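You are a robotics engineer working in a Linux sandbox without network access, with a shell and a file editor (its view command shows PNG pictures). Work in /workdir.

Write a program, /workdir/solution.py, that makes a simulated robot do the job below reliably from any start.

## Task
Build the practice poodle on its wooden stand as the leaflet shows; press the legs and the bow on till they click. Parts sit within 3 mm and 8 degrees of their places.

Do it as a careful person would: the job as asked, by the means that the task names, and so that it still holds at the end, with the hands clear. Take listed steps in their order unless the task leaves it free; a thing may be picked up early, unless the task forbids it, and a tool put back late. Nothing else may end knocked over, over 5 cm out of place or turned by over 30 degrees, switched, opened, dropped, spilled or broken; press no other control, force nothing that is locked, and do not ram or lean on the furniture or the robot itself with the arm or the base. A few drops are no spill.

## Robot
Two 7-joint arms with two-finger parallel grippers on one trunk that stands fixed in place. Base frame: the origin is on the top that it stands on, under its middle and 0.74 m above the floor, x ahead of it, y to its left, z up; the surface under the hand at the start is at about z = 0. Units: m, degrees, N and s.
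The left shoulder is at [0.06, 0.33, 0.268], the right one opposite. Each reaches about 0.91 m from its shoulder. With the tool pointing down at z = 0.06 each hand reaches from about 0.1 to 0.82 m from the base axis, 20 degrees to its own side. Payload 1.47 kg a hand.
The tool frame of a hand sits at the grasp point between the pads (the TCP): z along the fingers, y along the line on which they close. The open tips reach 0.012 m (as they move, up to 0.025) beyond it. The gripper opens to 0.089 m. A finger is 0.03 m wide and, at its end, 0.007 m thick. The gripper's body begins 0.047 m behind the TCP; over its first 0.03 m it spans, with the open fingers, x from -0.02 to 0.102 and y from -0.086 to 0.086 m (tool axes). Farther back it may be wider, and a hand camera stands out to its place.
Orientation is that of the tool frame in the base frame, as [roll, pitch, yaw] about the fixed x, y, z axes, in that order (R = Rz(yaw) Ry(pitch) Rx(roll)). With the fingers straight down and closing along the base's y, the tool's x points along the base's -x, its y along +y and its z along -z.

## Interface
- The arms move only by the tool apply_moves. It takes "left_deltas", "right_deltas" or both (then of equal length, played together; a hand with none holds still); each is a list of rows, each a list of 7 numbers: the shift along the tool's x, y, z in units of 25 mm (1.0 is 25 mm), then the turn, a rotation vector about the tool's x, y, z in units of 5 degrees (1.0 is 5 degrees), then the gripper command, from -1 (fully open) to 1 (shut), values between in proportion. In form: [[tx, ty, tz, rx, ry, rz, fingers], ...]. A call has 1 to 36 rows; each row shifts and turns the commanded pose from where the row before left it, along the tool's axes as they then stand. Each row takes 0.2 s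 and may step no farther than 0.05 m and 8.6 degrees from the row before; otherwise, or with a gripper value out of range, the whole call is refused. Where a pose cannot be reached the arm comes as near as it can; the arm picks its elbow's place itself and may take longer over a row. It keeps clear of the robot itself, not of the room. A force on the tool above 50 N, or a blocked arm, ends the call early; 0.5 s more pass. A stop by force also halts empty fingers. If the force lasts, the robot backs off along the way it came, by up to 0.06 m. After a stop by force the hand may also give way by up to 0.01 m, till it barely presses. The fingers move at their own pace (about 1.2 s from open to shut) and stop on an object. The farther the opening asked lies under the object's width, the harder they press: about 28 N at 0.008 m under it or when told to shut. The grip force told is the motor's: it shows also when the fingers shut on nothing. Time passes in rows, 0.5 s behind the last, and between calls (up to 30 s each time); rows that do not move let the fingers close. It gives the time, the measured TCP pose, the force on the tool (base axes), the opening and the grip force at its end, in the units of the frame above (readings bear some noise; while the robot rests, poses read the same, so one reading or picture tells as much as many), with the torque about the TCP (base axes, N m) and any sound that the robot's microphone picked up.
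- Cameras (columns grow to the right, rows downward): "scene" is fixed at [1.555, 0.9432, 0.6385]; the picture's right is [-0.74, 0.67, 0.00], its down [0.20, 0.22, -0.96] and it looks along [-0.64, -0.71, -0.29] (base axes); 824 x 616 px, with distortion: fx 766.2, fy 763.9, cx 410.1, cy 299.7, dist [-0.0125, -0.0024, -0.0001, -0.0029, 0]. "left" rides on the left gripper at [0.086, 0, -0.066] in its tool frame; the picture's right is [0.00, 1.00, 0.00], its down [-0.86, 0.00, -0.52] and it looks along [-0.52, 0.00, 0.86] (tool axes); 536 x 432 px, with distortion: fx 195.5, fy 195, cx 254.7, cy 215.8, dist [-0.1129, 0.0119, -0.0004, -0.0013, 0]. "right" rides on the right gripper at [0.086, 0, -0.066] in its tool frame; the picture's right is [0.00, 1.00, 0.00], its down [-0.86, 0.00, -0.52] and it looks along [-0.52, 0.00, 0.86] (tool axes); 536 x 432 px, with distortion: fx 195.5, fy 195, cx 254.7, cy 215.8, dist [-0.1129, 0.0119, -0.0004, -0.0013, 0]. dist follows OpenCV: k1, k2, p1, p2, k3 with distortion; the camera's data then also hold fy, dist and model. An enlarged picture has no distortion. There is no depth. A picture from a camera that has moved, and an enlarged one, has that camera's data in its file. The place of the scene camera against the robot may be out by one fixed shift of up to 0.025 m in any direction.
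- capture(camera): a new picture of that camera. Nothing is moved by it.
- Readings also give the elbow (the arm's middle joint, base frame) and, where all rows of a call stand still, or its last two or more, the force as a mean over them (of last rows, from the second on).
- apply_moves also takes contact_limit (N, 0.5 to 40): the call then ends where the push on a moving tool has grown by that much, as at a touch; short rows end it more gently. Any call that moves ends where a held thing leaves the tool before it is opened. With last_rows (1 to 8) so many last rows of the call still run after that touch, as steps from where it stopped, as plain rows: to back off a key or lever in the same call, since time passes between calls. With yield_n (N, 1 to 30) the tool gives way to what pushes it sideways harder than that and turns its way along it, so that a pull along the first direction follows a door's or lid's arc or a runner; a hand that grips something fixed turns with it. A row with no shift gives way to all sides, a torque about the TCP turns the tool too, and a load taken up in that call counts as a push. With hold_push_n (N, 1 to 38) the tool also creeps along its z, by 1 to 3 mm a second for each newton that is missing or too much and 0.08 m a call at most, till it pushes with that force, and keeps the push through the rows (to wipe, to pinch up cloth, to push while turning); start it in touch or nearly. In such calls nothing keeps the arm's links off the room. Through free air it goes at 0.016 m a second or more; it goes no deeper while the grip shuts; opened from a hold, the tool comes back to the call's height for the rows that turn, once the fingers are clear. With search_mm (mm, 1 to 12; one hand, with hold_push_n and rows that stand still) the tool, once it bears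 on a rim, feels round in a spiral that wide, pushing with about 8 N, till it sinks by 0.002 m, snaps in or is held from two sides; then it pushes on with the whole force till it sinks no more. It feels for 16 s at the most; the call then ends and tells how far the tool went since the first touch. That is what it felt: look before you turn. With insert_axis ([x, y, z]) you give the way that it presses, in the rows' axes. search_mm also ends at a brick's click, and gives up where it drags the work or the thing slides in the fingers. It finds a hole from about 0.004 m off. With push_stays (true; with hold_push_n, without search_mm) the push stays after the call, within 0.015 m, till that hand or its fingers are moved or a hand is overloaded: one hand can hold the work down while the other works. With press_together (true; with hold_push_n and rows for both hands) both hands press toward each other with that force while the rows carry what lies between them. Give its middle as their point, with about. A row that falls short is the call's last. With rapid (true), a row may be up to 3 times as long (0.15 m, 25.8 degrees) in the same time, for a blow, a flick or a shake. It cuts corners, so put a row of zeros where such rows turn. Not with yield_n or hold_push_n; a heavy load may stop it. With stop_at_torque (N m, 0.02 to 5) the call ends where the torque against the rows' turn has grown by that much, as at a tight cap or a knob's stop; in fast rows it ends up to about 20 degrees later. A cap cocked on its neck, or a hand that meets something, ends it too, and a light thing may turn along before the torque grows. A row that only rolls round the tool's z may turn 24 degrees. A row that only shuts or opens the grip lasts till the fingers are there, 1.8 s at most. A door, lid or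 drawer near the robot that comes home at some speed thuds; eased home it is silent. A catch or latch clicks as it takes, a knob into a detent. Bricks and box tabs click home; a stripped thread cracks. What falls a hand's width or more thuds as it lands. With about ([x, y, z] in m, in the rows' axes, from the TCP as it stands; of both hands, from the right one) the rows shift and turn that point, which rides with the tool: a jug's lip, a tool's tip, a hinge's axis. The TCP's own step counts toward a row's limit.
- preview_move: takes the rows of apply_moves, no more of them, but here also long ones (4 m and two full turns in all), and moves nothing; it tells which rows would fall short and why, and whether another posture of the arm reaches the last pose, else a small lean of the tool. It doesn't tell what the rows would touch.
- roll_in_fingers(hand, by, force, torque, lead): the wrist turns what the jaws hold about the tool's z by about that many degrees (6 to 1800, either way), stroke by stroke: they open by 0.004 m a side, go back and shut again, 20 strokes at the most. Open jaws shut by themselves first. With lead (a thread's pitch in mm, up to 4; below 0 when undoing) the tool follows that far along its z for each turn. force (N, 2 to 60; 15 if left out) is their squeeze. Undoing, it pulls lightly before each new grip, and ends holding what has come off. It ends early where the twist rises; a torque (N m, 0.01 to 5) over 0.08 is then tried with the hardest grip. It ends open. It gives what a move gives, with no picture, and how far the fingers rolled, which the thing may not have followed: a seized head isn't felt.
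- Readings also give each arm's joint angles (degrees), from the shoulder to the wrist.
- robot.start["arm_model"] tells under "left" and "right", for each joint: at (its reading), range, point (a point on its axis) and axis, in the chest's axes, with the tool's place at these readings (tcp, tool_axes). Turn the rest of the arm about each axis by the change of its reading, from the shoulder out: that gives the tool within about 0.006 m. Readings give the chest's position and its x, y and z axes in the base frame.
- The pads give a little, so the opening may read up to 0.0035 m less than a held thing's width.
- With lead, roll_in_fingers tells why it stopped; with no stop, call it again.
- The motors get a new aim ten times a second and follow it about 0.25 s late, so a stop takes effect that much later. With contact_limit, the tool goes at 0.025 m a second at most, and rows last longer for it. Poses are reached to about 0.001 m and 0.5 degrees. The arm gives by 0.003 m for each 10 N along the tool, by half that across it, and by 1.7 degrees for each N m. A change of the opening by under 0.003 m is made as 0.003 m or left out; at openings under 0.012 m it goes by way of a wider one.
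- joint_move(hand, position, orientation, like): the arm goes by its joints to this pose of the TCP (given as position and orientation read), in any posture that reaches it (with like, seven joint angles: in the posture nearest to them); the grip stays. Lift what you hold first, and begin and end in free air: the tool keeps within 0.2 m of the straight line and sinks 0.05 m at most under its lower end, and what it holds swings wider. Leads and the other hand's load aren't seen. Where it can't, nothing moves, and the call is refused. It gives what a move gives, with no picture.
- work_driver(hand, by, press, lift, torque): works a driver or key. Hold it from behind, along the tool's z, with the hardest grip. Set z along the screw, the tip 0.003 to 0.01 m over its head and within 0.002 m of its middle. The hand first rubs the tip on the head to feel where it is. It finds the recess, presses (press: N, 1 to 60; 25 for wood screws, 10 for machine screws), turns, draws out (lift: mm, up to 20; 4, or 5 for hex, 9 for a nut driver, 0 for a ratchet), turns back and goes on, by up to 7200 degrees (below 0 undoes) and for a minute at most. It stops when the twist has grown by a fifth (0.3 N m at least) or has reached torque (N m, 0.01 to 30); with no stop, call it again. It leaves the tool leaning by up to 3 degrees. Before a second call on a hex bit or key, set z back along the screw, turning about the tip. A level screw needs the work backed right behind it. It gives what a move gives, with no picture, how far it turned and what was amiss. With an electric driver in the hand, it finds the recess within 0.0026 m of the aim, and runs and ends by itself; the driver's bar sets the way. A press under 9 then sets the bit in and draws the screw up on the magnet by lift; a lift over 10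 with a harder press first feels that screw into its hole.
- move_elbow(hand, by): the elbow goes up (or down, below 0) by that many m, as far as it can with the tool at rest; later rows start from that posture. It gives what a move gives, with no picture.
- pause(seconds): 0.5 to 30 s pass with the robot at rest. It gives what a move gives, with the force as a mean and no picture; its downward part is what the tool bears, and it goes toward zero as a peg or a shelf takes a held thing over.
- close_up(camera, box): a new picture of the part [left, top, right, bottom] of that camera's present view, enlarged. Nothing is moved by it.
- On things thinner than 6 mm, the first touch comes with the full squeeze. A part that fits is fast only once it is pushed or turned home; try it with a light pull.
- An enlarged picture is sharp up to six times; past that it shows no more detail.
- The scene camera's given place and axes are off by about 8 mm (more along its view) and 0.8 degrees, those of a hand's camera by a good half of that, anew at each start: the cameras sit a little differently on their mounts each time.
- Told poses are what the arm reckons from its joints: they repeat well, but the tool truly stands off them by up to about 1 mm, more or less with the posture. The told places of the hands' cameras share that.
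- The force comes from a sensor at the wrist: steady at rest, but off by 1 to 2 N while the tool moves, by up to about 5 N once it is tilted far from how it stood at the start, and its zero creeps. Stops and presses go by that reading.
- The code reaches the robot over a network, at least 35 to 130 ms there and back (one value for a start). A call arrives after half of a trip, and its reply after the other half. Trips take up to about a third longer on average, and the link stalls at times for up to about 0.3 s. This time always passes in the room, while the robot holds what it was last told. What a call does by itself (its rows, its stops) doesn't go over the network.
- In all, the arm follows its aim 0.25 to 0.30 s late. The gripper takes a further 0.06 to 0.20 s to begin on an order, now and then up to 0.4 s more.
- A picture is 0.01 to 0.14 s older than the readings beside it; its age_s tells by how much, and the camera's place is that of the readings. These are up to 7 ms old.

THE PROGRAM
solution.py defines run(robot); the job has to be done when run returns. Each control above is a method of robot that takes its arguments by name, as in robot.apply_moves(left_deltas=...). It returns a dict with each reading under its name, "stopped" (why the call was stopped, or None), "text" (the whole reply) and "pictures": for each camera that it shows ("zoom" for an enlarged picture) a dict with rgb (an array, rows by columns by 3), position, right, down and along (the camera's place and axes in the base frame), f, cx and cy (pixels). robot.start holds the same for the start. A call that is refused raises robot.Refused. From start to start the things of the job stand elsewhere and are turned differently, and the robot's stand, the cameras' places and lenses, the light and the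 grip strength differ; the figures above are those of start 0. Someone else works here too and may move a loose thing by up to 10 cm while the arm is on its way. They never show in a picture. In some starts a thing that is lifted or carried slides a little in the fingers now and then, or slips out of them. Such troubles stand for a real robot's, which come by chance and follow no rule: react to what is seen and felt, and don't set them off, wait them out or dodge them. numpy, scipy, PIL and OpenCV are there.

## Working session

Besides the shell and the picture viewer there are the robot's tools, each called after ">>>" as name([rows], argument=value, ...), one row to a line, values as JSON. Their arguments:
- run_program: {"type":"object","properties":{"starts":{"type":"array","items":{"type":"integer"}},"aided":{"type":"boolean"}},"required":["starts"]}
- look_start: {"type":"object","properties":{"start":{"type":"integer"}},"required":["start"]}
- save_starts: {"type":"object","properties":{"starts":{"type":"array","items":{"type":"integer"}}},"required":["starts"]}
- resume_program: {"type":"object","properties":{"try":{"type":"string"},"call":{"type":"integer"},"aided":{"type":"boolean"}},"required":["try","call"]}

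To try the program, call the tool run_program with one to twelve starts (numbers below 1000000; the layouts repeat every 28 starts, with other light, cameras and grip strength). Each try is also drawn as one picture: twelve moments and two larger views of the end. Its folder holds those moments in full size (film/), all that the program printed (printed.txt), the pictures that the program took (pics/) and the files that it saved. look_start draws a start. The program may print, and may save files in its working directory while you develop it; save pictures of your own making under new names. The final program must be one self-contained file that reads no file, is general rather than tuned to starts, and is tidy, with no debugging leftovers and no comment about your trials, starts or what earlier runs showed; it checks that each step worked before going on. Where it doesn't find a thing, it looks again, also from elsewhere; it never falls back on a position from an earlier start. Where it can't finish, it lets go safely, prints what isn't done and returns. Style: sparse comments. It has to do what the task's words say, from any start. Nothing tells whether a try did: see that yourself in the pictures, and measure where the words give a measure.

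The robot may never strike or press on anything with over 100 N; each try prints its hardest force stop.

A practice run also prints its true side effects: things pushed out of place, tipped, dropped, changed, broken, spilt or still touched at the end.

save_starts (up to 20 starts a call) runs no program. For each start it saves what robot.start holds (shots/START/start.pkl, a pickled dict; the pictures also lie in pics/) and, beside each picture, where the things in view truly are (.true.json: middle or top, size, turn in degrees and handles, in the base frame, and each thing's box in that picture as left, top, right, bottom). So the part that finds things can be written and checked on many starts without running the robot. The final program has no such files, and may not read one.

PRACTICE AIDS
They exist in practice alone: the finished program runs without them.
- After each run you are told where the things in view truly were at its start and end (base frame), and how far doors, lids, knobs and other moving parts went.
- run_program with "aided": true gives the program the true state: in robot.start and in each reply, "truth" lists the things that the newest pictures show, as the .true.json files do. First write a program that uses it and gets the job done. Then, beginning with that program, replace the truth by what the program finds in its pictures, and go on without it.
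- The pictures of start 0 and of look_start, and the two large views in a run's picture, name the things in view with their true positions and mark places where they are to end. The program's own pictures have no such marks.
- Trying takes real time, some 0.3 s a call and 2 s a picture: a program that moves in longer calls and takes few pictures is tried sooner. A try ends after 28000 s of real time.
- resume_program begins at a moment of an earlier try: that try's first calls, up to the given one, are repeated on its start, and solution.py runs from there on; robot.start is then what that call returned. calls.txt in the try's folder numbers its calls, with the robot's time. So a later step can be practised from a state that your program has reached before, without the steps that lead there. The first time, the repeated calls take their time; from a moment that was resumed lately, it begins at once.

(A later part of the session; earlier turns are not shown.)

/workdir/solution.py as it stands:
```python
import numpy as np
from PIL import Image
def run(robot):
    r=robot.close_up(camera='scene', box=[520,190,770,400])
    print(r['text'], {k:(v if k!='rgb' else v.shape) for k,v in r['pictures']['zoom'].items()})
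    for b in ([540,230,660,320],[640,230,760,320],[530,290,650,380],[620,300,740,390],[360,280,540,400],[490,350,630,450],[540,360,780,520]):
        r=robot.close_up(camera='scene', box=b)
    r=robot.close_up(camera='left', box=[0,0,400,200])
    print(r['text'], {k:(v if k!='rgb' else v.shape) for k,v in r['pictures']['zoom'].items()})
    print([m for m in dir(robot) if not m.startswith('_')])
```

```bash
cd /workdir; ls -R runs/003_start4; cat runs/003_start4/calls.txt
python3 - <<'E'
import json,glob,pickle
for i in range(28):
    d={}
    for c in ['scene','left','right']:
        for t in json.load(open(f'/workdir/shots/{i}/pics/000_{c}.true.json'))['things']:
            d[(t['name'],tuple(t['centre']))]=t
    s=pickle.load(open(f'/workdir/shots/{i}/start.pkl','rb'))
    print('---',i,s['left_position'],s['right_position'],s['pictures']['scene']['position'], len(d))
    print('    ',[ (t['name'].split()[-1],t['centre'][:2],t['yaw']) for k,t in sorted(d.items()) if t['name'] in('poodle stand','poodle body','poodle head')], set(t['name'] for t in d.values())-{'ankle pompom','hip rosette','neck ruff','poodle body','poodle collar','poodle ear','poodle head','poodle stand','poodle tail','tail pompom','topknot'})
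E
```

```text
runs/003_start4:
calls.txt
film
film.png
pics
printed.txt
solution.py

runs/003_start4/film:
00_0s.png
01_0s.png
02_0s.png
03_0s.png
04_0s.png
05_0s.png
06_1s.png
07_1s.png
08_1s.png
09_1s.png
10_1s.png
11_1s.png

runs/003_start4/pics:
000_left.json
000_left.png
000_right.json
000_right.png
000_scene.json
000_scene.png
001_zoom.json
001_zoom.png
002_zoom.json
002_zoom.png
003_zoom.json
003_zoom.png
004_zoom.json
004_zoom.png
005_zoom.json
005_zoom.png
006_zoom.json
006_zoom.png
007_zoom.json
007_zoom.png
008_zoom.json
008_zoom.png
009_zoom.json
009_zoom.png
1 0.1 s close_up
2 0.1 s close_up
3 0.2 s close_up
4 0.3 s close_up
5 0.4 s close_up
6 0.5 s close_up
7 0.5 s close_up
8 0.6 s close_up
9 0.7 s close_up
--- 0 [0.4269, 0.1795, 0.2536] [0.4443, -0.1314, 0.2874] [1.555  0.9432 0.6385] 16
     [('body', [0.397, -0.248], 85.0), ('head', [0.454, 0.275], 82.0), ('stand', [0.544, 0.042], -90.0)] set()
--- 1 [0.4184, 0.1977, 0.2788] [0.4115, -0.2124, 0.309] [1.123  1.0838 0.7449] 16
     [('body', [0.461, -0.291], 87.0), ('head', [0.453, 0.252], 88.0), ('stand', [0.556, 0.023], 84.0)] set()
--- 2 [0.364, 0.1448, 0.3135] [0.4031, -0.2279, 0.2743] [1.64   0.7798 0.9407] 16
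     [('body', [0.406, -0.305], 87.0), ('head', [0.469, 0.241], 81.0), ('stand', [0.525, 0.005], 87.0)] set()
--- 3 [0.4101, 0.2144, 0.2788] [0.4337, -0.1614, 0.2999] [1.3414 0.9212 1.3056] 16
     [('body', [0.433, -0.211], 88.0), ('head', [0.429, 0.322], 88.0), ('stand', [0.535, 0.097], 103.0)] set()
--- 4 [0.3465, 0.1835, 0.3451] [0.4157, -0.2039, 0.2822] [1.5592 0.9496 0.6651] 16
     [('body', [0.388, -0.271], 89.0), ('head', [0.384, 0.264], 89.0), ('stand', [0.466, 0.044], 83.0)] set()
--- 5 [0.3925, 0.2457, 0.2875] [0.4269, -0.1774, 0.3028] [1.5943 1.2758 1.03  ] 16
     [('body', [0.367, -0.237], 82.0), ('head', [0.432, 0.291], 83.0), ('stand', [0.484, 0.061], 87.0)] set()
--- 6 [0.434, 0.1605, 0.2544] [0.4406, -0.6787, 0.2851] [1.5203 0.8582 1.4827] 16
     [('body', [0.581, -0.267], 132.0), ('head', [0.218, 0.128], 131.0), ('stand', [0.411, 0.02], 128.0)] set()
--- 7 [0.4107, 0.2148, 0.3004] [0.4515, -0.0991, 0.249] [0.9353 1.0947 1.1797] 16
     [('body', [0.408, -0.217], 94.0), ('head', [0.372, 0.304], 92.0), ('stand', [0.486, 0.092], 91.0)] set()
--- 8 [0.4019, 0.23, 0.2766] [0.3722, -0.1226, 0.3265] [1.0926 1.1251 0.7067] 16
     [('body', [0.399, -0.268], 86.0), ('head', [0.416, 0.276], 87.0), ('stand', [0.526, 0.05], -94.0)] set()
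--- 9 [0.4283, 0.1756, 0.2718] [0.3637, -0.1453, 0.3385] [1.0841 0.9946 1.0315] 16
     [('body', [0.41, -0.318], 89.0), ('head', [0.426, 0.223], 87.0), ('stand', [0.482, 0.011], 88.0)] set()
--- 10 [0.3891, 0.2495, 0.3424] [0.367, -0.1367, 0.3245] [1.6949 0.8171 0.6511] 16
     [('body', [0.374, -0.236], 87.0), ('head', [0.419, 0.314], 86.0), ('stand', [0.476, 0.098], 91.0)] set()
--- 11 [0.4559, 0.1814, 0.2626] [0.3643, -0.1426, 0.3431] [2.0333 0.7242 1.4801] 16
     [('body', [0.345, -0.269], 86.0), ('head', [0.407, 0.252], 91.0), ('stand', [0.465, 0.025], 88.0)] set()
--- 12 [0.3645, 0.1436, 0.3198] [0.4134, -0.2077, 0.3018] [1.224  1.3331 0.988 ] 16
     [('body', [0.394, -0.275], 85.0), ('head', [0.438, 0.232], 79.0), ('stand', [0.509, -0.011], 87.0)] set()
--- 13 [0.4219, 0.1902, 0.3144] [0.3597, -0.1538, 0.3461] [0.8542 0.8265 0.7761] 16
     [('body', [0.43, -0.266], 96.0), ('head', [0.362, 0.258], 94.0), ('stand', [0.5, 0.04], 100.0)] set()
--- 14 [0.3562, 0.1624, 0.332] [0.665, -0.3301, 0.2161] [1.265  1.1303 0.7888] 16
     [('body', [0.402, -0.232], 92.0), ('head', [0.362, 0.298], 94.0), ('stand', [0.451, 0.076], 93.0)] set()
--- 15 [0.3782, 0.1021, 0.3348] [0.4054, -0.2235, 0.2621] [1.6461 0.8521 0.816 ] 16
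     [('body', [0.402, -0.311], 95.0), ('head', [0.38, 0.227], 95.0), ('stand', [0.505, 0.001], -90.0)] set()
--- 16 [0.4026, 0.2278, 0.2962] [0.3817, -0.0863, 0.3263] [1.5584 0.9953 0.7513] 16
     [('body', [0.399, -0.242], 93.0), ('head', [0.386, 0.306], 91.0), ('stand', [0.502, 0.087], 101.0)] set()
--- 17 [0.4473, 0.1192, 0.2667] [0.3438, -0.1876, 0.3338] [1.3058 0.755  1.2525] 16
     [('body', [0.413, -0.29], 81.0), ('head', [0.448, 0.219], 86.0), ('stand', [0.545, -0.003], 81.0)] set()
--- 18 [0.4444, 0.1299, 0.284] [0.458, -0.2058, 0.3134] [1.5221 0.4086 0.9636] 16
     [('body', [0.383, -0.346], 88.0), ('head', [0.423, 0.201], 87.0), ('stand', [0.492, -0.009], 89.0)] set()
--- 19 [0.3782, 0.1015, 0.3345] [0.4223, -0.1894, 0.2647] [1.3941 0.5997 0.6122] 16
     [('body', [0.397, -0.291], 84.0), ('head', [0.435, 0.25], 84.0), ('stand', [0.519, -0.005], 88.0)] set()
--- 20 [0.3972, 0.238, 0.3292] [0.3601, -0.153, 0.3135] [1.0249 0.8077 0.8227] 16
     [('body', [0.442, -0.224], 90.0), ('head', [0.414, 0.3], 90.0), ('stand', [0.498, 0.096], 91.0)] set()
--- 21 [0.3712, 0.1242, 0.3009] [0.4982, -0.3034, 0.2536] [0.4757 0.8548 0.8299] 16
     [('body', [0.59, -0.336], 132.0), ('head', [0.233, 0.058], 132.0), ('stand', [0.481, -0.055], 144.0)] set()
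--- 22 [0.4105, 0.2132, 0.2986] [0.4265, -0.1788, 0.2841] [1.7615 0.5036 1.3501] 16
     [('body', [0.356, -0.254], 83.0), ('head', [0.412, 0.274], 83.0), ('stand', [0.496, 0.044], 79.0)] set()
--- 23 [0.418, 0.1993, 0.3195] [0.3784, -0.1023, 0.3126] [1.5696 0.4414 0.8882] 16
     [('body', [0.415, -0.222], 86.0), ('head', [0.446, 0.316], 86.0), ('stand', [0.517, 0.1], 90.0)] set()
--- 24 [0.364, 0.1452, 0.3141] [0.4038, -0.226, 0.2946] [1.2335 0.96   0.9143] 16
     [('body', [0.467, -0.311], 94.0), ('head', [0.432, 0.226], 91.0), ('stand', [0.528, 0.018], 88.0)] set()
--- 25 [0.3438, 0.1878, 0.3373] [0.4346, -0.1592, 0.2716] [1.0219 0.7874 0.6228] 16
     [('body', [0.393, -0.261], 85.0), ('head', [0.438, 0.268], 85.0), ('stand', [0.52, 0.031], 76.0)] set()
--- 26 [0.3558, 0.1645, 0.3478] [0.4387, -0.149, 0.2514] [1.6226 1.2324 0.8838] 16
     [('body', [0.402, -0.229], 84.0), ('head', [0.446, 0.298], 85.0), ('stand', [0.522, 0.076], 85.0)] set()
--- 27 [0.3616, 0.1478, 0.3445] [0.4212, -0.194, 0.2924] [1.177  1.384  1.0117] 16
     [('body', [0.399, -0.265], 85.0), ('head', [0.443, 0.261], 85.0), ('stand', [0.523, 0.028], 95.0)] set()
```

View /workdir/runs/003_start4/pics/001_zoom.png

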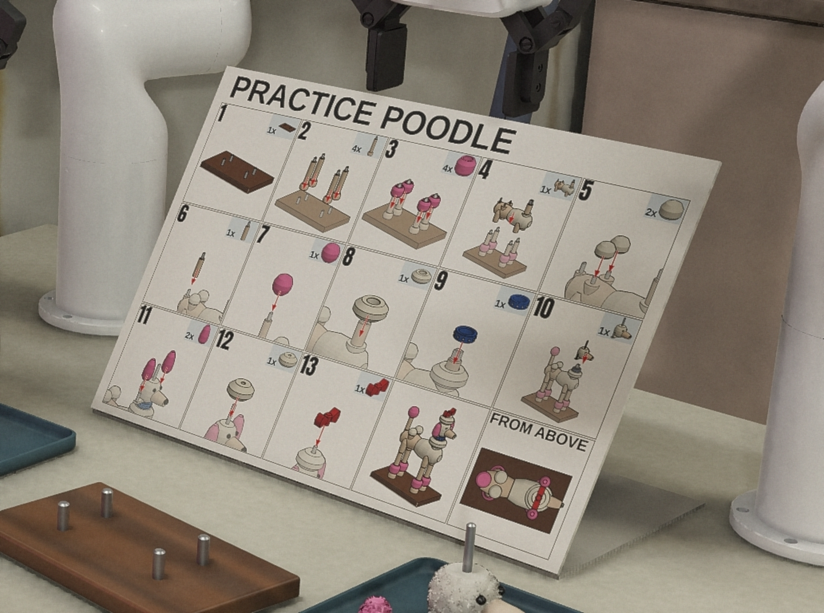

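View /workdir/runs/003_start4/pics/006_zoom.png

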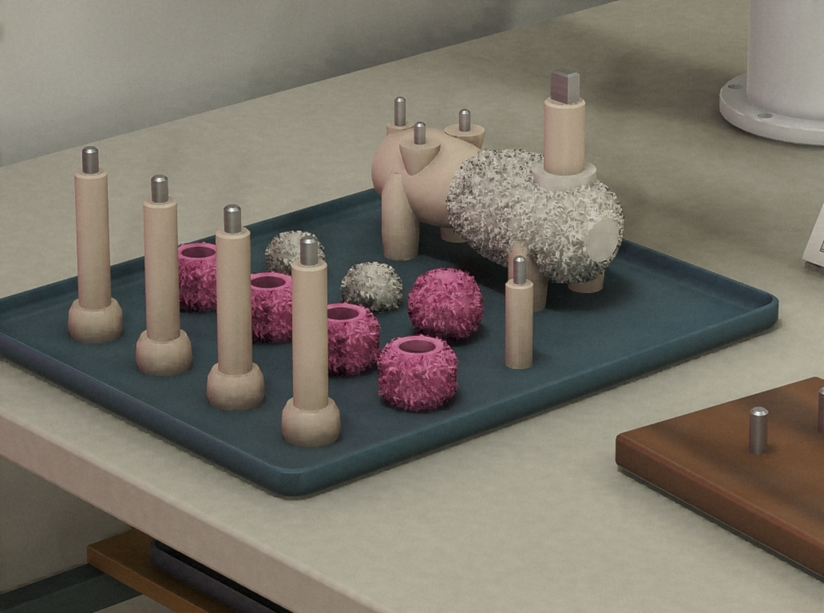

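View /workdir/runs/003_start4/pics/008_zoom.png

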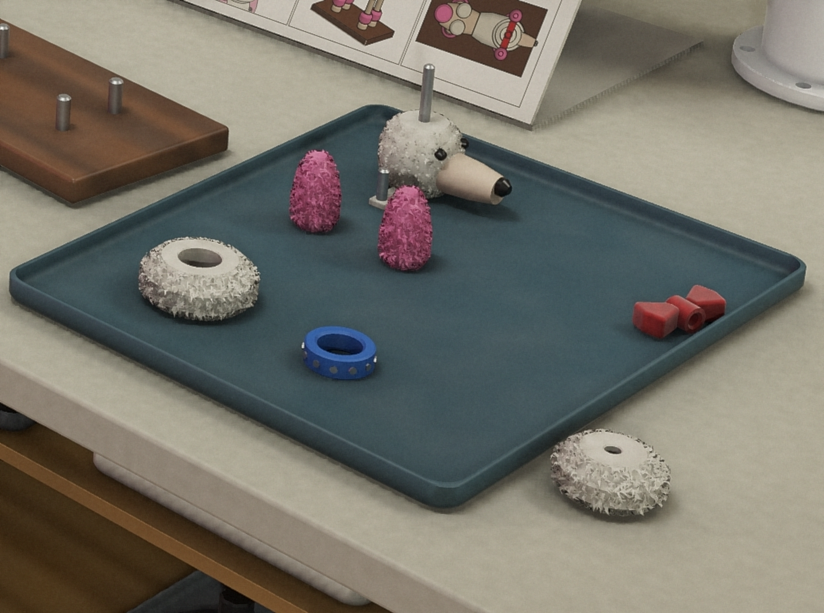

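View /workdir/runs/003_start4/film.png

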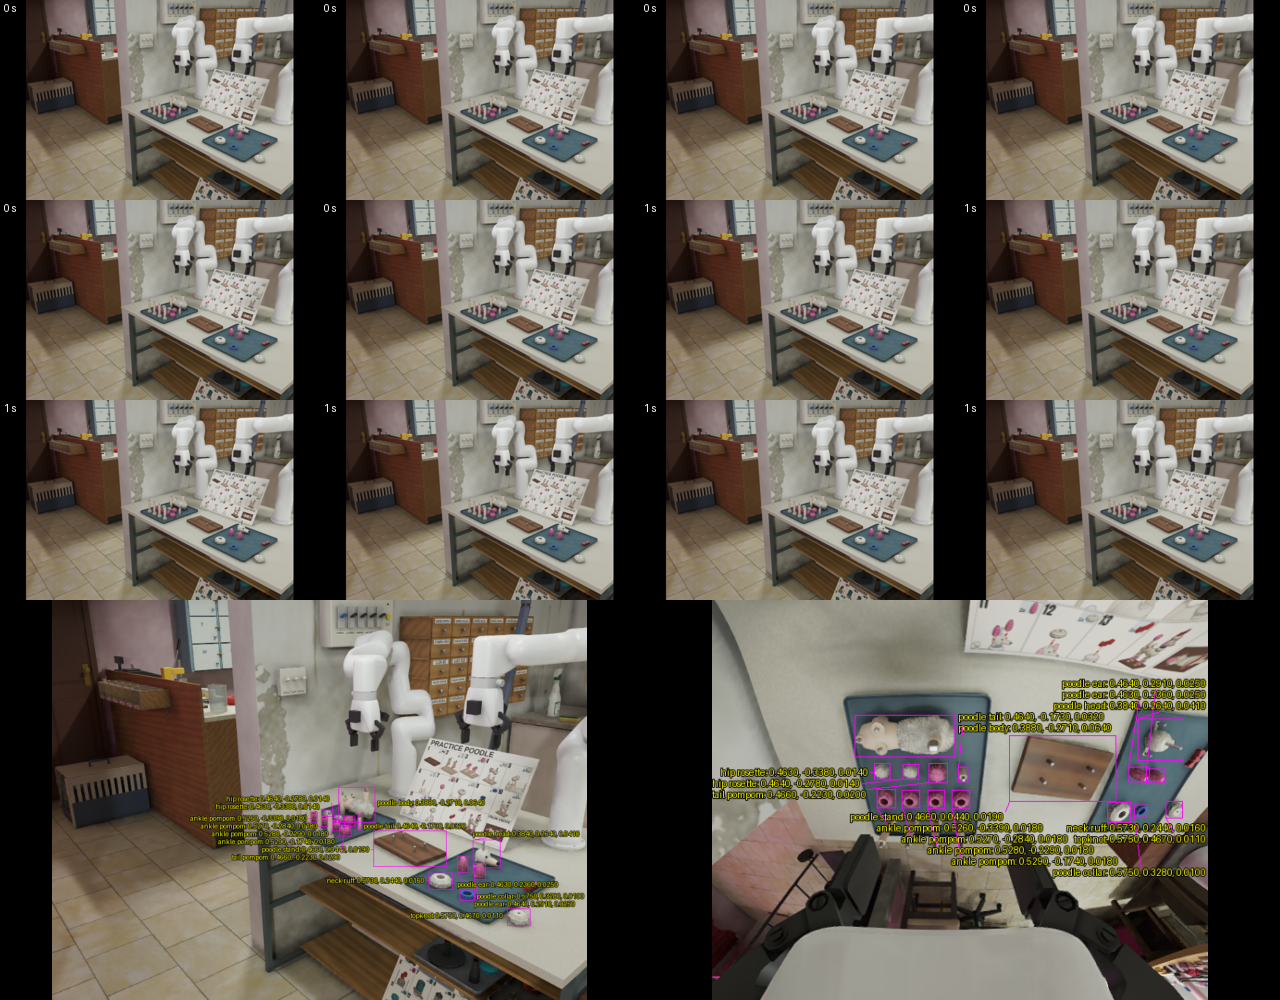

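View /workdir/runs/003_start4/pics/002_zoom.png

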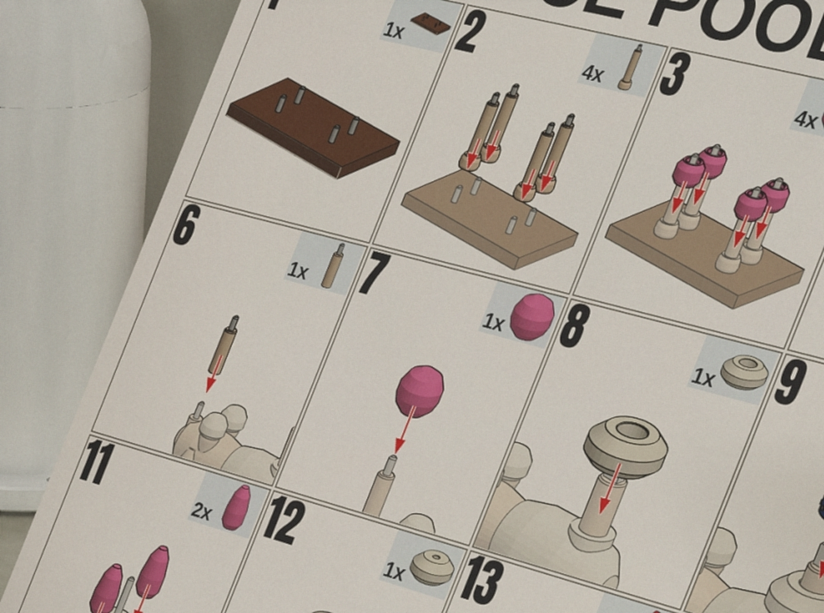

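View /workdir/runs/003_start4/pics/005_zoom.png

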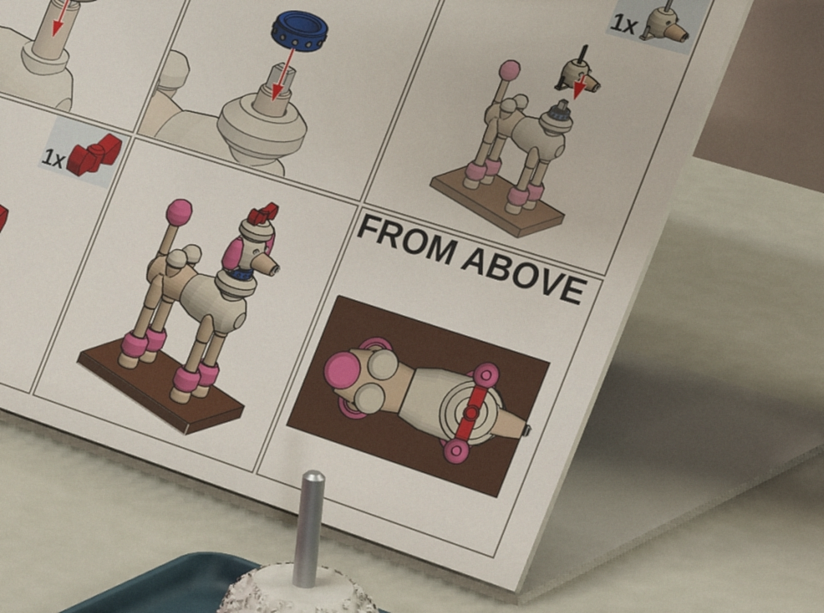

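```bash
cd /workdir; python3 -c "
from PIL import Image
import numpy as np
ims=[Image.open(f'shots/{i}/pics/000_scene.png').convert('RGB') for i in [14,21,18,19,11,13]]
W,H=ims[0].size
o=Image.new('RGB',(W*2,H*3))
for i,m in enumerate(ims): o.paste(m.resize((W,H)),((i%2)*W,(i//2)*H))
o.save('v/a.png')
"
```

```text
(no output)
```

View /workdir/v/a.png

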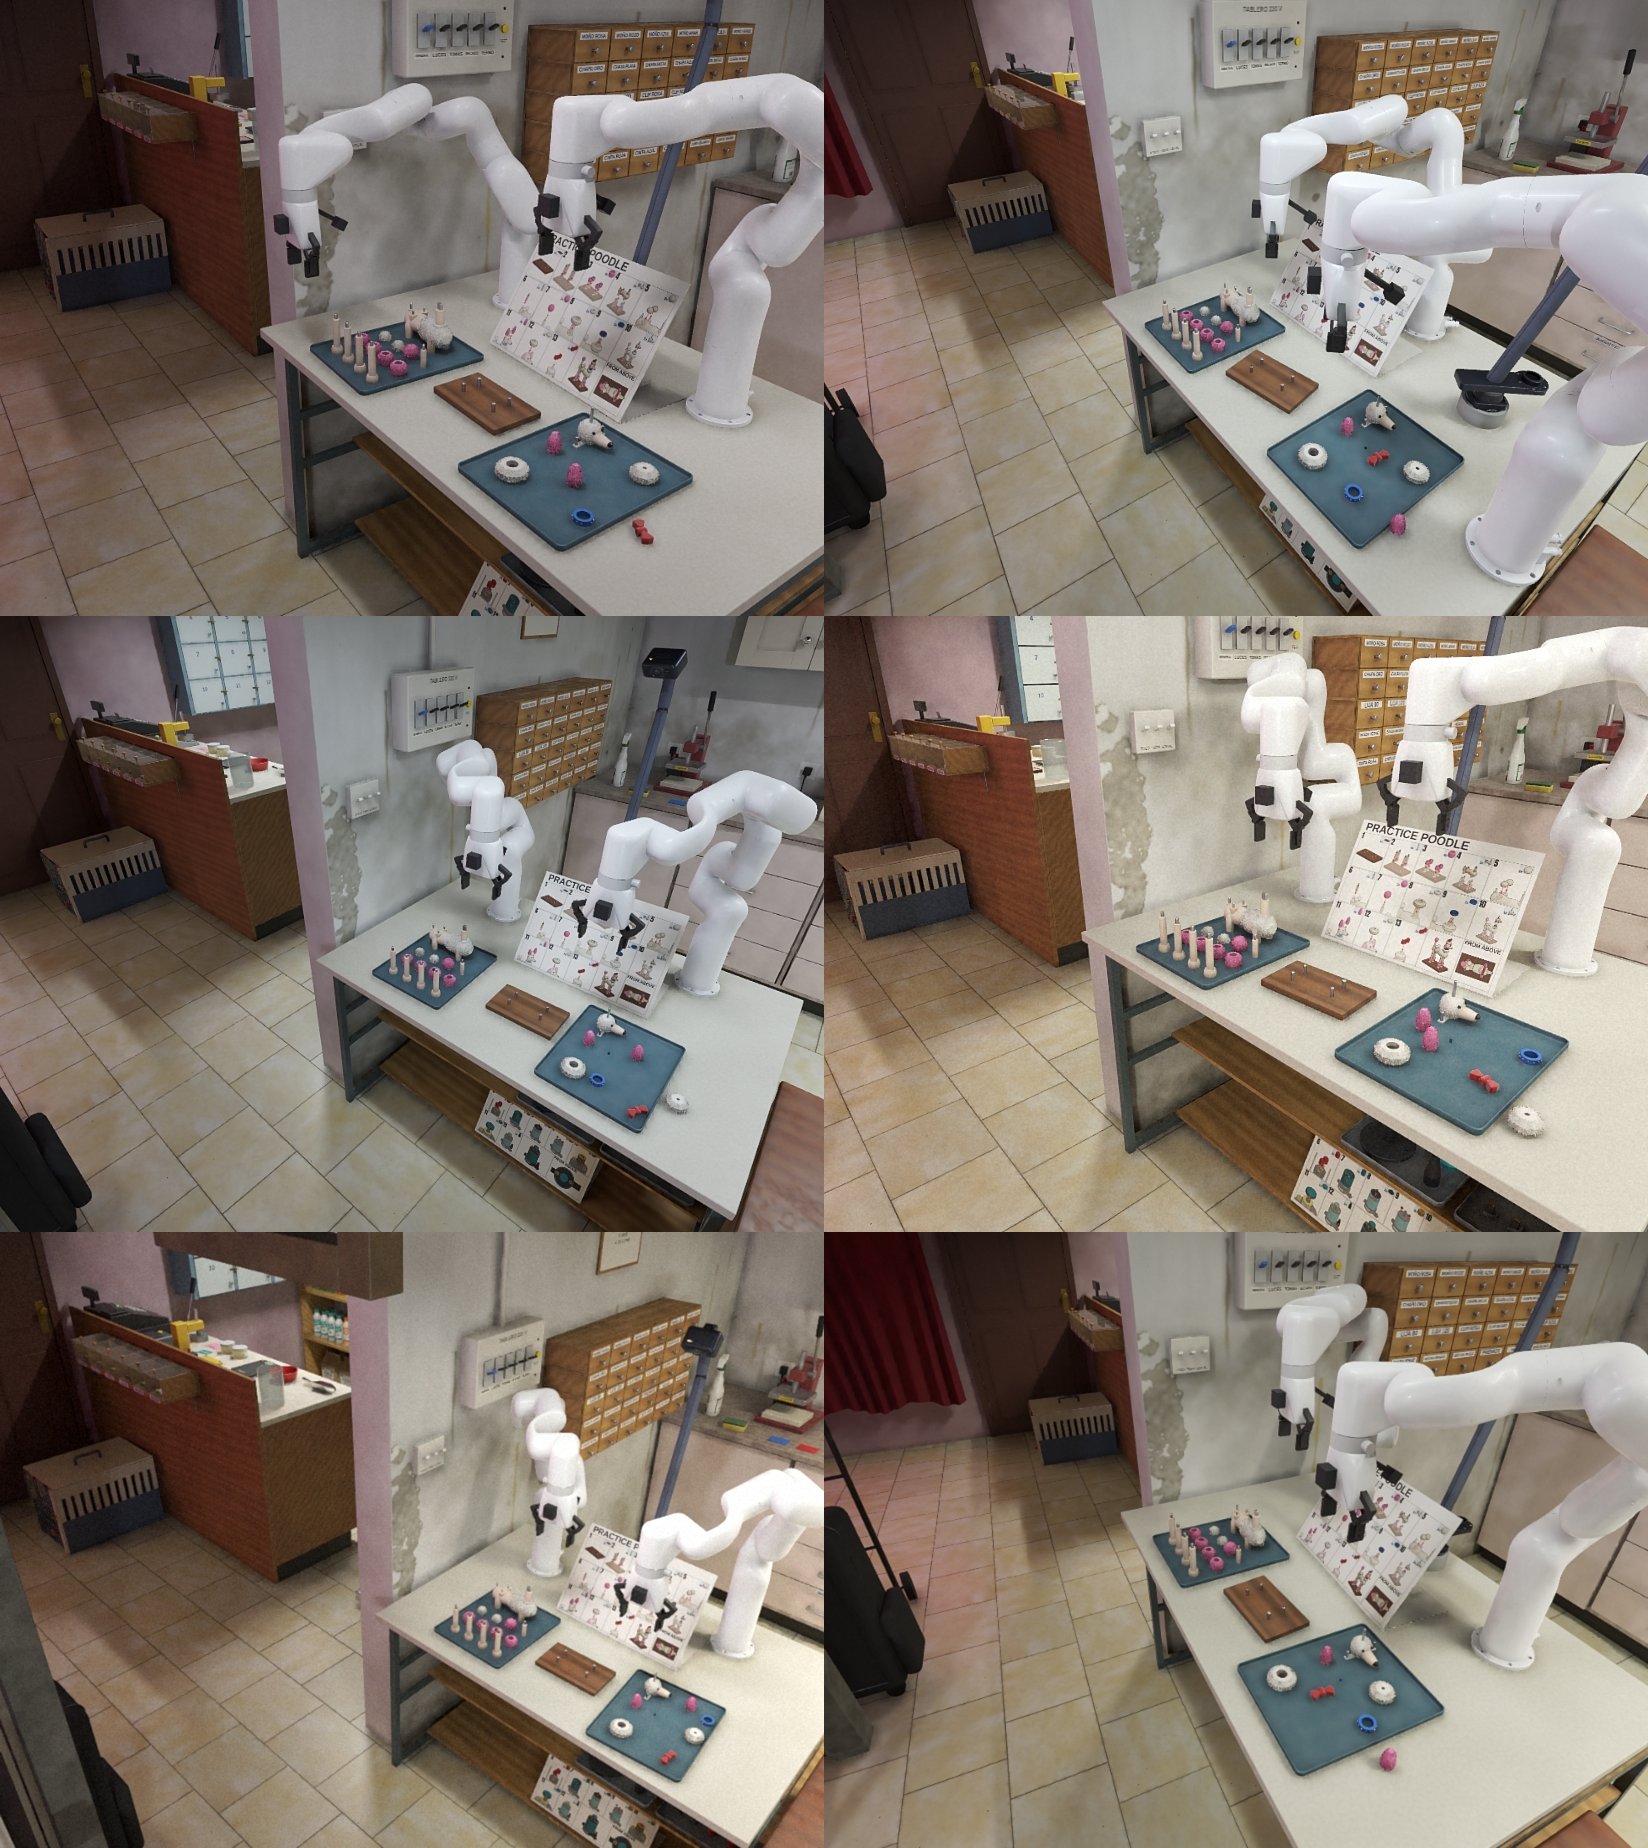

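```bash
cd /workdir; mkdir -p dev; cat > dev/x0.py <<'E'
import numpy as np, time, pickle
from scipy.spatial.transform import Rotation as Rot
def Rof(o): return Rot.from_euler('xyz',o,degrees=True).as_matrix()
DOWN=np.diag([-1.,1,-1])
def Rz(a): return Rot.from_euler('z',a,degrees=True).as_matrix()
def Ry(a): return Rot.from_euler('y',a,degrees=True).as_matrix()
def Rx(a): return Rot.from_euler('x',a,degrees=True).as_matrix()
class Bot:
    def __init__(s,robot):
        s.r=robot; s.st=dict(robot.start); s.g={'left':-1,'right':-1}; s.log=[]
    def pose(s,h): return np.array(s.st[h+'_position']),Rof(s.st[h+'_orientation'])
    def rows(s,h,p,R,step=0.04,ang=8):
        p0,R0=s.pose(h)
        rv=Rot.from_matrix(R0.T@R).as_rotvec()
        n=int(max(1,np.ceil(np.linalg.norm(p-p0)/step),np.ceil(np.degrees(np.linalg.norm(rv))/ang)))
        out=[]
        for i in range(n):
            Ri=R0@Rot.from_rotvec(rv*i/n).as_matrix()
            out.append([*(Ri.T@(p-p0)/n/0.025),*(np.degrees(rv)/n/5),s.g[h]])
        return [[float(v) for v in r] for r in out]
    def go(s,h,p,R,step=0.04,**k):
        p=np.array(p,float)
        rows=s.rows(h,p,R,step)+[[0]*6+[s.g[h]]]
        t=time.time()
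        for i in range(0,len(rows),36):
            r=s.r.apply_moves(**{h+'_deltas':rows[i:i+36]},**k)
            s.st.update(r)
        p1,R1=s.pose(h)
        print('go',h,np.round(p,4),'err mm',np.round((p1-p)*1e3,1),np.round(np.degrees(Rot.from_matrix(R1@R.T).as_rotvec()),2),r['stopped'],'F',r[h+'_force'],'pics',list(r.get('pictures',{})),'t',r['clock'],round(time.time()-t,1),r[h+'_joint angles'])
        return r
    def zoom(s,h,P,half,tag=''):
        p,R=s.pose(h)
        c=s.r.start['pictures'][h]
        C=p+R@np.array([0.086,0,-0.066]); A=R@np.array([[0,1,0],[-0.856,0,-0.517],[-0.517,0,0.856]]).T
        q=A.T@(np.array(P)-C); x,y=q[:2]/q[2]; r2=x*x+y*y; d=1+c['dist'][0]*r2+c['dist'][1]*r2*r2
        u,v=c['cx']+c['f']*x*d,c['cy']+c['fy']*y*d
        t=time.time()
        r=s.r.close_up(camera=h,box=[u-half,v-half*0.8,u+half,v+half*0.8])
        z=r['pictures']['zoom']
        print('zoom',tag,r['text'][:12],z['f'],z['cx'],z['cy'],np.round(R.T@(z['position']-p),4),np.round(R.T@z['along'],4),np.round(R.T@z['right'],4),round(time.time()-t,1))
        s.log.append(dict(tag=tag,h=h,p=p,R=R,**z))
        pickle.dump(s.log,open('log.pkl','wb'))
        return z
    def view(s,h,P,yaw,elev,dist):
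        # camera looks at P from a distance, at the given elevation; tool stays within 31 deg of it
        A=Rz(yaw)@Ry(-(59-elev))@DOWN
        look=A@np.array([-0.517,0,0.856])
        C=np.array(P)-look*dist
        return s.go(h,C-A@np.array([0.086,0,-0.066]),A)
E
cat dev/x0.py > solution.py; cat >> solution.py <<'E'
def run(robot):
    b=Bot(robot)
    r=b.go('right',[0.45,-0.2,0.22],DOWN)
    print(r['text']); print(r.keys())
    b.go('left',[0.45,0.3,0.22],DOWN)
    S=[0.466,0.044,0.02]
    for yaw in (0,60,-60,120):
        b.view('right',S,yaw,75,0.26)
        b.zoom('right',S,90,'stand')
    b.go('right',[0.45,-0.2,0.25],DOWN)
    B=[0.388,-0.271,0.06]
    b.view('right',B,0,80,0.27); b.zoom('right',B,75,'body')
    L=[0.58,-0.26,0.06]
    b.view('right',L,0,80,0.27); b.zoom('right',L,90,'legs')
    b.zoom('right',[0.5,-0.26,0.02],90,'poms')
    b.go('right',[0.45,-0.2,0.25],DOWN)
    H=[0.384,0.264,0.04]
    b.view('left',H,0,80,0.22); b.zoom('left',H,45,'head')
    H=[0.45,0.44,0.01]
    b.view('left',H,0,70,0.18); b.zoom('left',H,80,'bow')
E
```

```text
(no output)
```

>>> run_program(starts=[4], aided=true)

```text
start 4: the program ran to its end; ended at 30 s after 21 calls; force stops 0; side effects: none; picture: runs/004_start4/film.png
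truly, at the start (base frame, m): poodle stand middle [0.466, 0.044, 0.019], turned 83.0 degrees; ankle pompom middle [0.526, -0.339, 0.018], turned 89.0 degrees; ankle pompom middle [0.527, -0.284, 0.018], turned 89.0 degrees; ankle pompom middle [0.528, -0.229, 0.018], turned 89.0 degrees; ankle pompom middle [0.529, -0.174, 0.018], turned 89.0 degrees; poodle body middle [0.388, -0.271, 0.064], turned 89.0 degrees; hip rosette middle [0.463, -0.338, 0.014], turned 89.0 degrees; hip rosette middle [0.464, -0.278, 0.014], turned 89.0 degrees; poodle tail middle [0.464, -0.173, 0.032], turned 89.0 degrees; tail pompom middle [0.466, -0.223, 0.02], turned 89.0 degrees; neck ruff middle [0.573, 0.244, 0.016], turned 89.0 degrees; poodle collar middle [0.575, 0.328, 0.01], turned 116.0 degrees; poodle head middle [0.384, 0.264, 0.041], turned 89.0 degrees; poodle ear middle [0.463, 0.236, 0.025], turned 89.0 degrees; poodle ear middle [0.464, 0.291, 0.025], turned 89.0 degrees; topknot middle [0.575, 0.467, 0.011], turned 77.0 degrees
truly, at the end (base frame, m): poodle stand middle [0.466, 0.044, 0.019], turned 83.0 degrees; ankle pompom middle [0.526, -0.339, 0.018], turned 89.0 degrees; ankle pompom middle [0.527, -0.284, 0.018], turned 89.0 degrees; ankle pompom middle [0.528, -0.229, 0.018], turned 89.0 degrees; ankle pompom middle [0.529, -0.174, 0.018], turned 89.0 degrees; poodle body middle [0.388, -0.271, 0.064], turned 89.0 degrees; hip rosette middle [0.463, -0.338, 0.014], turned 89.0 degrees; hip rosette middle [0.464, -0.278, 0.014], turned 89.0 degrees; poodle tail middle [0.464, -0.173, 0.032], turned 89.0 degrees; tail pompom middle [0.466, -0.223, 0.02], turned 89.0 degrees; neck ruff middle [0.573, 0.244, 0.016], turned 89.0 degrees; poodle collar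 middle [0.575, 0.328, 0.01], turned 116.0 degrees; poodle head middle [0.384, 0.264, 0.041], turned 89.0 degrees; poodle ear middle [0.463, 0.236, 0.025], turned 89.0 degrees; poodle ear middle [0.464, 0.291, 0.025], turned 89.0 degrees; topknot middle [0.575, 0.467, 0.011], turned 77.0 degrees
  1.e+00 -0.e+00] 0.8
go right [0.4643 0.0411 0.1838] err mm [ 0.8 -0.7  0.7] [ 0.08 -0.27 -0.05] None F [-0.1, 0.2, 0.3] pics [] t 7.9 1.7 [6.1, 43.8, 57.8, 79.3, -35.8, 92.6, -175.2]
zoom stand 2.85 times;  558.1 263.4 217.9 [ 0.0866  0.0004 -0.0665] [-0.5172  0.0009  0.8558] [ 6.e-04  1.e+00 -7.e-04] 0.4
go right [0.4643 0.0469 0.1838] err mm [-0.4 -0.1 -0.1] [ 0.25  0.37 -0.14] None F [-0.1, 0.0, 0.4] pics [] t 11.7 2.4 [-4.2, 22.8, 47.1, 105.4, -0.4, 55.8, -79.5]
zoom stand 2.85 times;  558.1 265.1 213.8 [ 0.0869  0.0002 -0.0664] [-5.173e-01 -1.000e-04  8.559e-01] [0.0016 1.     0.0013] 0.7
go right [0.4677 0.0411 0.1838] err mm [ 0.   0.1 -0. ] [-0.04 -0.13  0.23] None F [-0.3, 0.2, 0.5] pics [] t 17.2 3.4 [33.2, 22.2, 17.9, 96.3, -23.3, 69.7, 119.5]
zoom stand 2.85 times;  558.1 266.4 216.4 [ 0.0869  0.0006 -0.0666] [-0.5173 -0.      0.8558] [5.000e-04 9.999e-01 4.000e-04] 0.6
go right [ 0.45 -0.2   0.25] err mm [-0.3 -0.4 -0.7] [-0.1  0.  -0.4] None F [0.0, -0.1, 0.0] pics [] t 21.4 2.9 [-54.6, -30.2, 62.3, 124.8, 27.8, 72.5, 175.5]
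go right [ 0.3971 -0.271   0.2334] err mm [0.2 0.2 0.8] [0.28 0.   0.09] None F [0.2, 0.5, 0.5] pics [] t 22.8 0.9 [-76.6, -32.2, 71.6, 120.5, 25.6, 93.6, 162.5]
zoom body 3.47 times;  679.0 269.9 217.5 [ 0.0866  0.0004 -0.0664] [-0.5167 -0.0012  0.8562] [0.0011 1.     0.002 ] 0.7
go right [ 0.5891 -0.26    0.2334] err mm [ 0.6  0.2 -0.9] [0.09 0.1  0.26] None F [-0.2, 0.0, 0.2] pics [] t 24.6 1.1 [-135.8, -50.5, 110.9, 67.7, 40.2, 109.5, 163.1]
zoom legs 2.85 times;  558.1 268.1 217.0 [ 0.087   0.0002 -0.0665] [-0.5176 -0.0009  0.8557] [5.0e-04 1.0e+00 1.4e-03] 0.4
zoom poms 2.75 times;  536.7 267.1 386.4 [ 0.087   0.0003 -0.0664] [-0.5177 -0.0009  0.8556] [5.0e-04 1.0e+00 1.4e-03] 0.3
go right [ 0.45 -0.2   0.25] err mm [0.  0.5 0.6] [-0.3 -0.1 -0.3] None F [0.0, 0.5, 0.2] pics [] t 26.4 1.1 [-67.8, -46.8, 66.6, 122.7, 42.2, 82.6, 163.7]
go left [0.4019 0.264  0.1641] err mm [ 0.4  0.  -0.1] [ 0.  -0.2  0.1] None F [-0.2, 0.0, 0.3] pics [] t 27.8 0.9 [66.1, -3.6, -56.5, 128.5, 0.6, 74.1, -170.1]
zoom head 5.90 times;  1154.1 267.6 221.0 [ 0.0857  0.0005 -0.0661] [-5.166e-01 -4.000e-04  8.562e-01] [-0.e+00  1.e+00  5.e-04] 0.4
go left [0.4599 0.44   0.0978] err mm [-0.1  0.1 -0. ] [ 0.   0.4 -0.1] None F [0.1, -0.2, -0.2] pics [] t 29.8 1.6 [93.6, -33.7, -102.1, 125.7, -38.3, 65.5, -165.4]
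zoom bow 3.24 times;  633.5 267.7 214.4 [ 0.0855  0.0002 -0.0658] [-5.173e-01 -3.000e-04  8.557e-01] [-2.e-04  1.e+00  2.e-04] 0.4
```

```bash
cd /workdir; head -60 runs/004_start4/printed.txt | cut -c1-400; ls runs/004_start4 runs/004_start4/pics
cat > dev/mont.py <<'E'
import sys
from PIL import Image, ImageDraw
def mont(files,out,cols=3,scale=1.0):
    ims=[Image.open(f).convert('RGB') for f in files]
    W=int(max(m.size[0] for m in ims)*scale); H=int(max(m.size[1] for m in ims)*scale)
    o=Image.new('RGB',(W*cols,H*((len(ims)+cols-1)//cols)))
    for i,m in enumerate(ims):
        m=m.resize((int(m.size[0]*scale),int(m.size[1]*scale)),Image.LANCZOS)
        ImageDraw.Draw(m).text((3,3),files[i].split('/')[-1],fill=(255,255,0))
        o.paste(m,((i%cols)*W,(i//cols)*H))
    o.save(out)
if __name__=='__main__':
    mont(sys.argv[3:],'/workdir/v/a.png',int(sys.argv[1]),float(sys.argv[2]))
E
python3 dev/mont.py 3 1 runs/004_start4/pics/*zoom.png
```

```text
go right [ 0.45 -0.2   0.22] err mm [-0.1 -1.   0.5] [-0. -0.  0.] None F [-0.1, 0.0, 0.0] pics [] t 1.2 0.8 [67.3, -15.5, -45.7, 129.3, -12.5, 62.3, -151.4]
clock: 1.2
left_position: [0.3465, 0.1836, 0.3451]
left_orientation: [-179.9, 0.0, -179.9]
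left_force: [0.1, 0.0, 0.0]
left_wrist_torque: [-0.01, 0.0, 0.0]
left_width: 0.089
left_grasp_force: 0.1
left_joint angles: [61.3, -34.4, -24.4, 125.4, -13.5, 86.6, -138.3]
left_elbow: [0.019, 0.4509, 0.5369]
right_position: [0.4499, -0.201, 0.2205]
right_orientation: [-180.0, 0.0, -180.0]
right_force: [-0.1, 0.0, 0.0]
right_wrist_torque: [0.0, -0.02, -0.01]
right_width: 0.089
right_grasp_force: 0.0
right_joint angles: [67.3, -15.5, -45.7, 129.3, -12.5, 62.3, -151.4]
right_elbow: [0.0778, -0.384, 0.5598]
right joints allow a turn about the tool's z of: [330.0, -60.0]
chest position: [0.0002, 0.0001, 0.268]
chest axes: [[1.0, 0.0, 0.0], [0.0, 1.0, 0.0], [0.0, 0.0, 1.0]]
dict_keys(['stopped', 'text', 'clock', 'left_position', 'left_orientation', 'left_force', 'left_wrist_torque', 'left_width', 'left_grasp_force', 'left_joint angles', 'left_elbow', 'right_position', 'right_orientation', 'right_force', 'right_wrist_torque', 'right_width', 'right_grasp_force', 'right_joint angles', 'right_elbow', "right joints allow a turn about the tool's z of", 'chest position', 'c
go left [0.45 0.3  0.22] err mm [-0.2  0.9  0.1] [-0.   0.1  0.1] None F [0.1, -0.1, 0.1] pics [] t 3.0 1.2 [58.3, -22.8, -49.1, 132.7, -18.9, 64.0, -159.8]
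go right [0.4626 0.044  0.1838] err mm [-0.5  1.1 -0.7] [-0.19  0.1  -0.04] None F [0.1, 0.1, 0.2] pics [] t 5.3 1.6 [65.7, 32.5, -36.1, 84.7, 26.9, 83.8, -154.7]
zoom stand 2.85 times;  558.1 268.4 214.5 [ 0.0868  0.0001 -0.0666] [-5.171e-01  3.000e-04  8.560e-01] [ 5.e-04  1.e+00 -0.e+00] 0.8
go right [0.4643 0.0411 0.1838] err mm [ 0.8 -0.7  0.7] [ 0.08 -0.27 -0.05] None F [-0.1, 0.2, 0.3] pics [] t 7.9 1.7 [6.1, 43.8, 57.8, 79.3, -35.8, 92.6, -175.2]
zoom stand 2.85 times;  558.1 263.4 217.9 [ 0.0866  0.0004 -0.0665] [-0.5172  0.0009  0.8558] [ 6.e-04  1.e+00 -7.e-04] 0.4
go right [0.4643 0.0469 0.1838] err mm [-0.4 -0.1 -0.1] [ 0.25  0.37 -0.14] None F [-0.1, 0.0, 0.4] pics [] t 11.7 2.4 [-4.2, 22.8, 47.1, 105.4, -0.4, 55.8, -79.5]
zoom stand 2.85 times;  558.1 265.1 213.8 [ 0.0869  0.0002 -0.0664] [-5.173e-01 -1.000e-04  8.559e-01] [0.0016 1.     0.0013] 0.7
go right [0.4677 0.0411 0.1838] err mm [ 0.   0.1 -0. ] [-0.04 -0.13  0.23] None F [-0.3, 0.2, 0.5] pics [] t 17.2 3.4 [33.2, 22.2, 17.9, 96.3, -23.3, 69.7, 119.5]
zoom stand 2.85 times;  558.1 266.4 216.4 [ 0.0869  0.0006 -0.0666] [-0.5173 -0.      0.8558] [5.000e-04 9.999e-01 4.000e-04] 0.6
go right [ 0.45 -0.2   0.25] err mm [-0.3 -0.4 -0.7] [-0.1  0.  -0.4] None F [0.0, -0.1, 0.0] pics [] t 21.4 2.9 [-54.6, -30.2, 62.3, 124.8, 27.8, 72.5, 175.5]
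go right [ 0.3971 -0.271   0.2334] err mm [0.2 0.2 0.8] [0.28 0.   0.09] None F [0.2, 0.5, 0.5] pics [] t 22.8 0.9 [-76.6, -32.2, 71.6, 120.5, 25.6, 93.6, 162.5]
zoom body 3.47 times;  679.0 269.9 217.5 [ 0.0866  0.0004 -0.0664] [-0.5167 -0.0012  0.8562] [0.0011 1.     0.002 ] 0.7
go right [ 0.5891 -0.26    0.2334] err mm [ 0.6  0.2 -0.9] [0.09 0.1  0.26] None F [-0.2, 0.0, 0.2] pics [] t 24.6 1.1 [-135.8, -50.5, 110.9, 67.7, 40.2, 109.5, 163.1]
zoom legs 2.85 times;  558.1 268.1 217.0 [ 0.087   0.0002 -0.0665] [-0.5176 -0.0009  0.8557] [5.0e-04 1.0e+00 1.4e-03] 0.4
zoom poms 2.75 times;  536.7 267.1 386.4 [ 0.087   0.0003 -0.0664] [-0.5177 -0.0009  0.8556] [5.0e-04 1.0e+00 1.4e-03] 0.3
go right [ 0.45 -0.2   0.25] err mm [0.  0.5 0.6] [-0.3 -0.1 -0.3] None F [0.0, 0.5, 0.2] pics [] t 26.4 1.1 [-67.8, -46.8, 66.6, 122.7, 42.2, 82.6, 163.7]
go left [0.4019 0.264  0.1641] err mm [ 0.4  0.  -0.1] [ 0.  -0.2  0.1] None F [-0.2, 0.0, 0.3] pics [] t 27.8 0.9 [66.1, -3.6, -56.5, 128.5, 0.6, 74.1, -170.1]
zoom head 5.90 times;  1154.1 267.6 221.0 [ 0.0857  0.0005 -0.0661] [-5.166e-01 -4.000e-04  8.562e-01] [-0.e+00  1.e+00  5.e-04] 0.4
go left [0.4599 0.44   0.0978] err mm [-0.1  0.1 -0. ] [ 0.   0.4 -0.1] None F [0.1, -0.2, -0.2] pics [] t 29.8 1.6 [93.6, -33.7, -102.1, 125.7, -38.3, 65.5, -165.4]
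zoom bow 3.24 times;  633.5 267.7 214.4 [ 0.0855  0.0002 -0.0658] [-5.173e-01 -3.000e-04  8.557e-01] [-2.e-04  1.e+00  2.e-04] 0.4
runs/004_start4:
calls.txt
film
film.png
log.pkl
pics
printed.txt
solution.py

runs/004_start4/pics:
000_left.json
000_left.png
000_right.json
000_right.png
000_scene.json
000_scene.png
005_zoom.json
005_zoom.png
007_zoom.json
007_zoom.png
010_zoom.json
010_zoom.png
013_zoom.json
013_zoom.png
017_zoom.json
017_zoom.png
019_zoom.json
019_zoom.png
020_zoom.json
020_zoom.png
023_zoom.json
023_zoom.png
026_zoom.json
026_zoom.png
```

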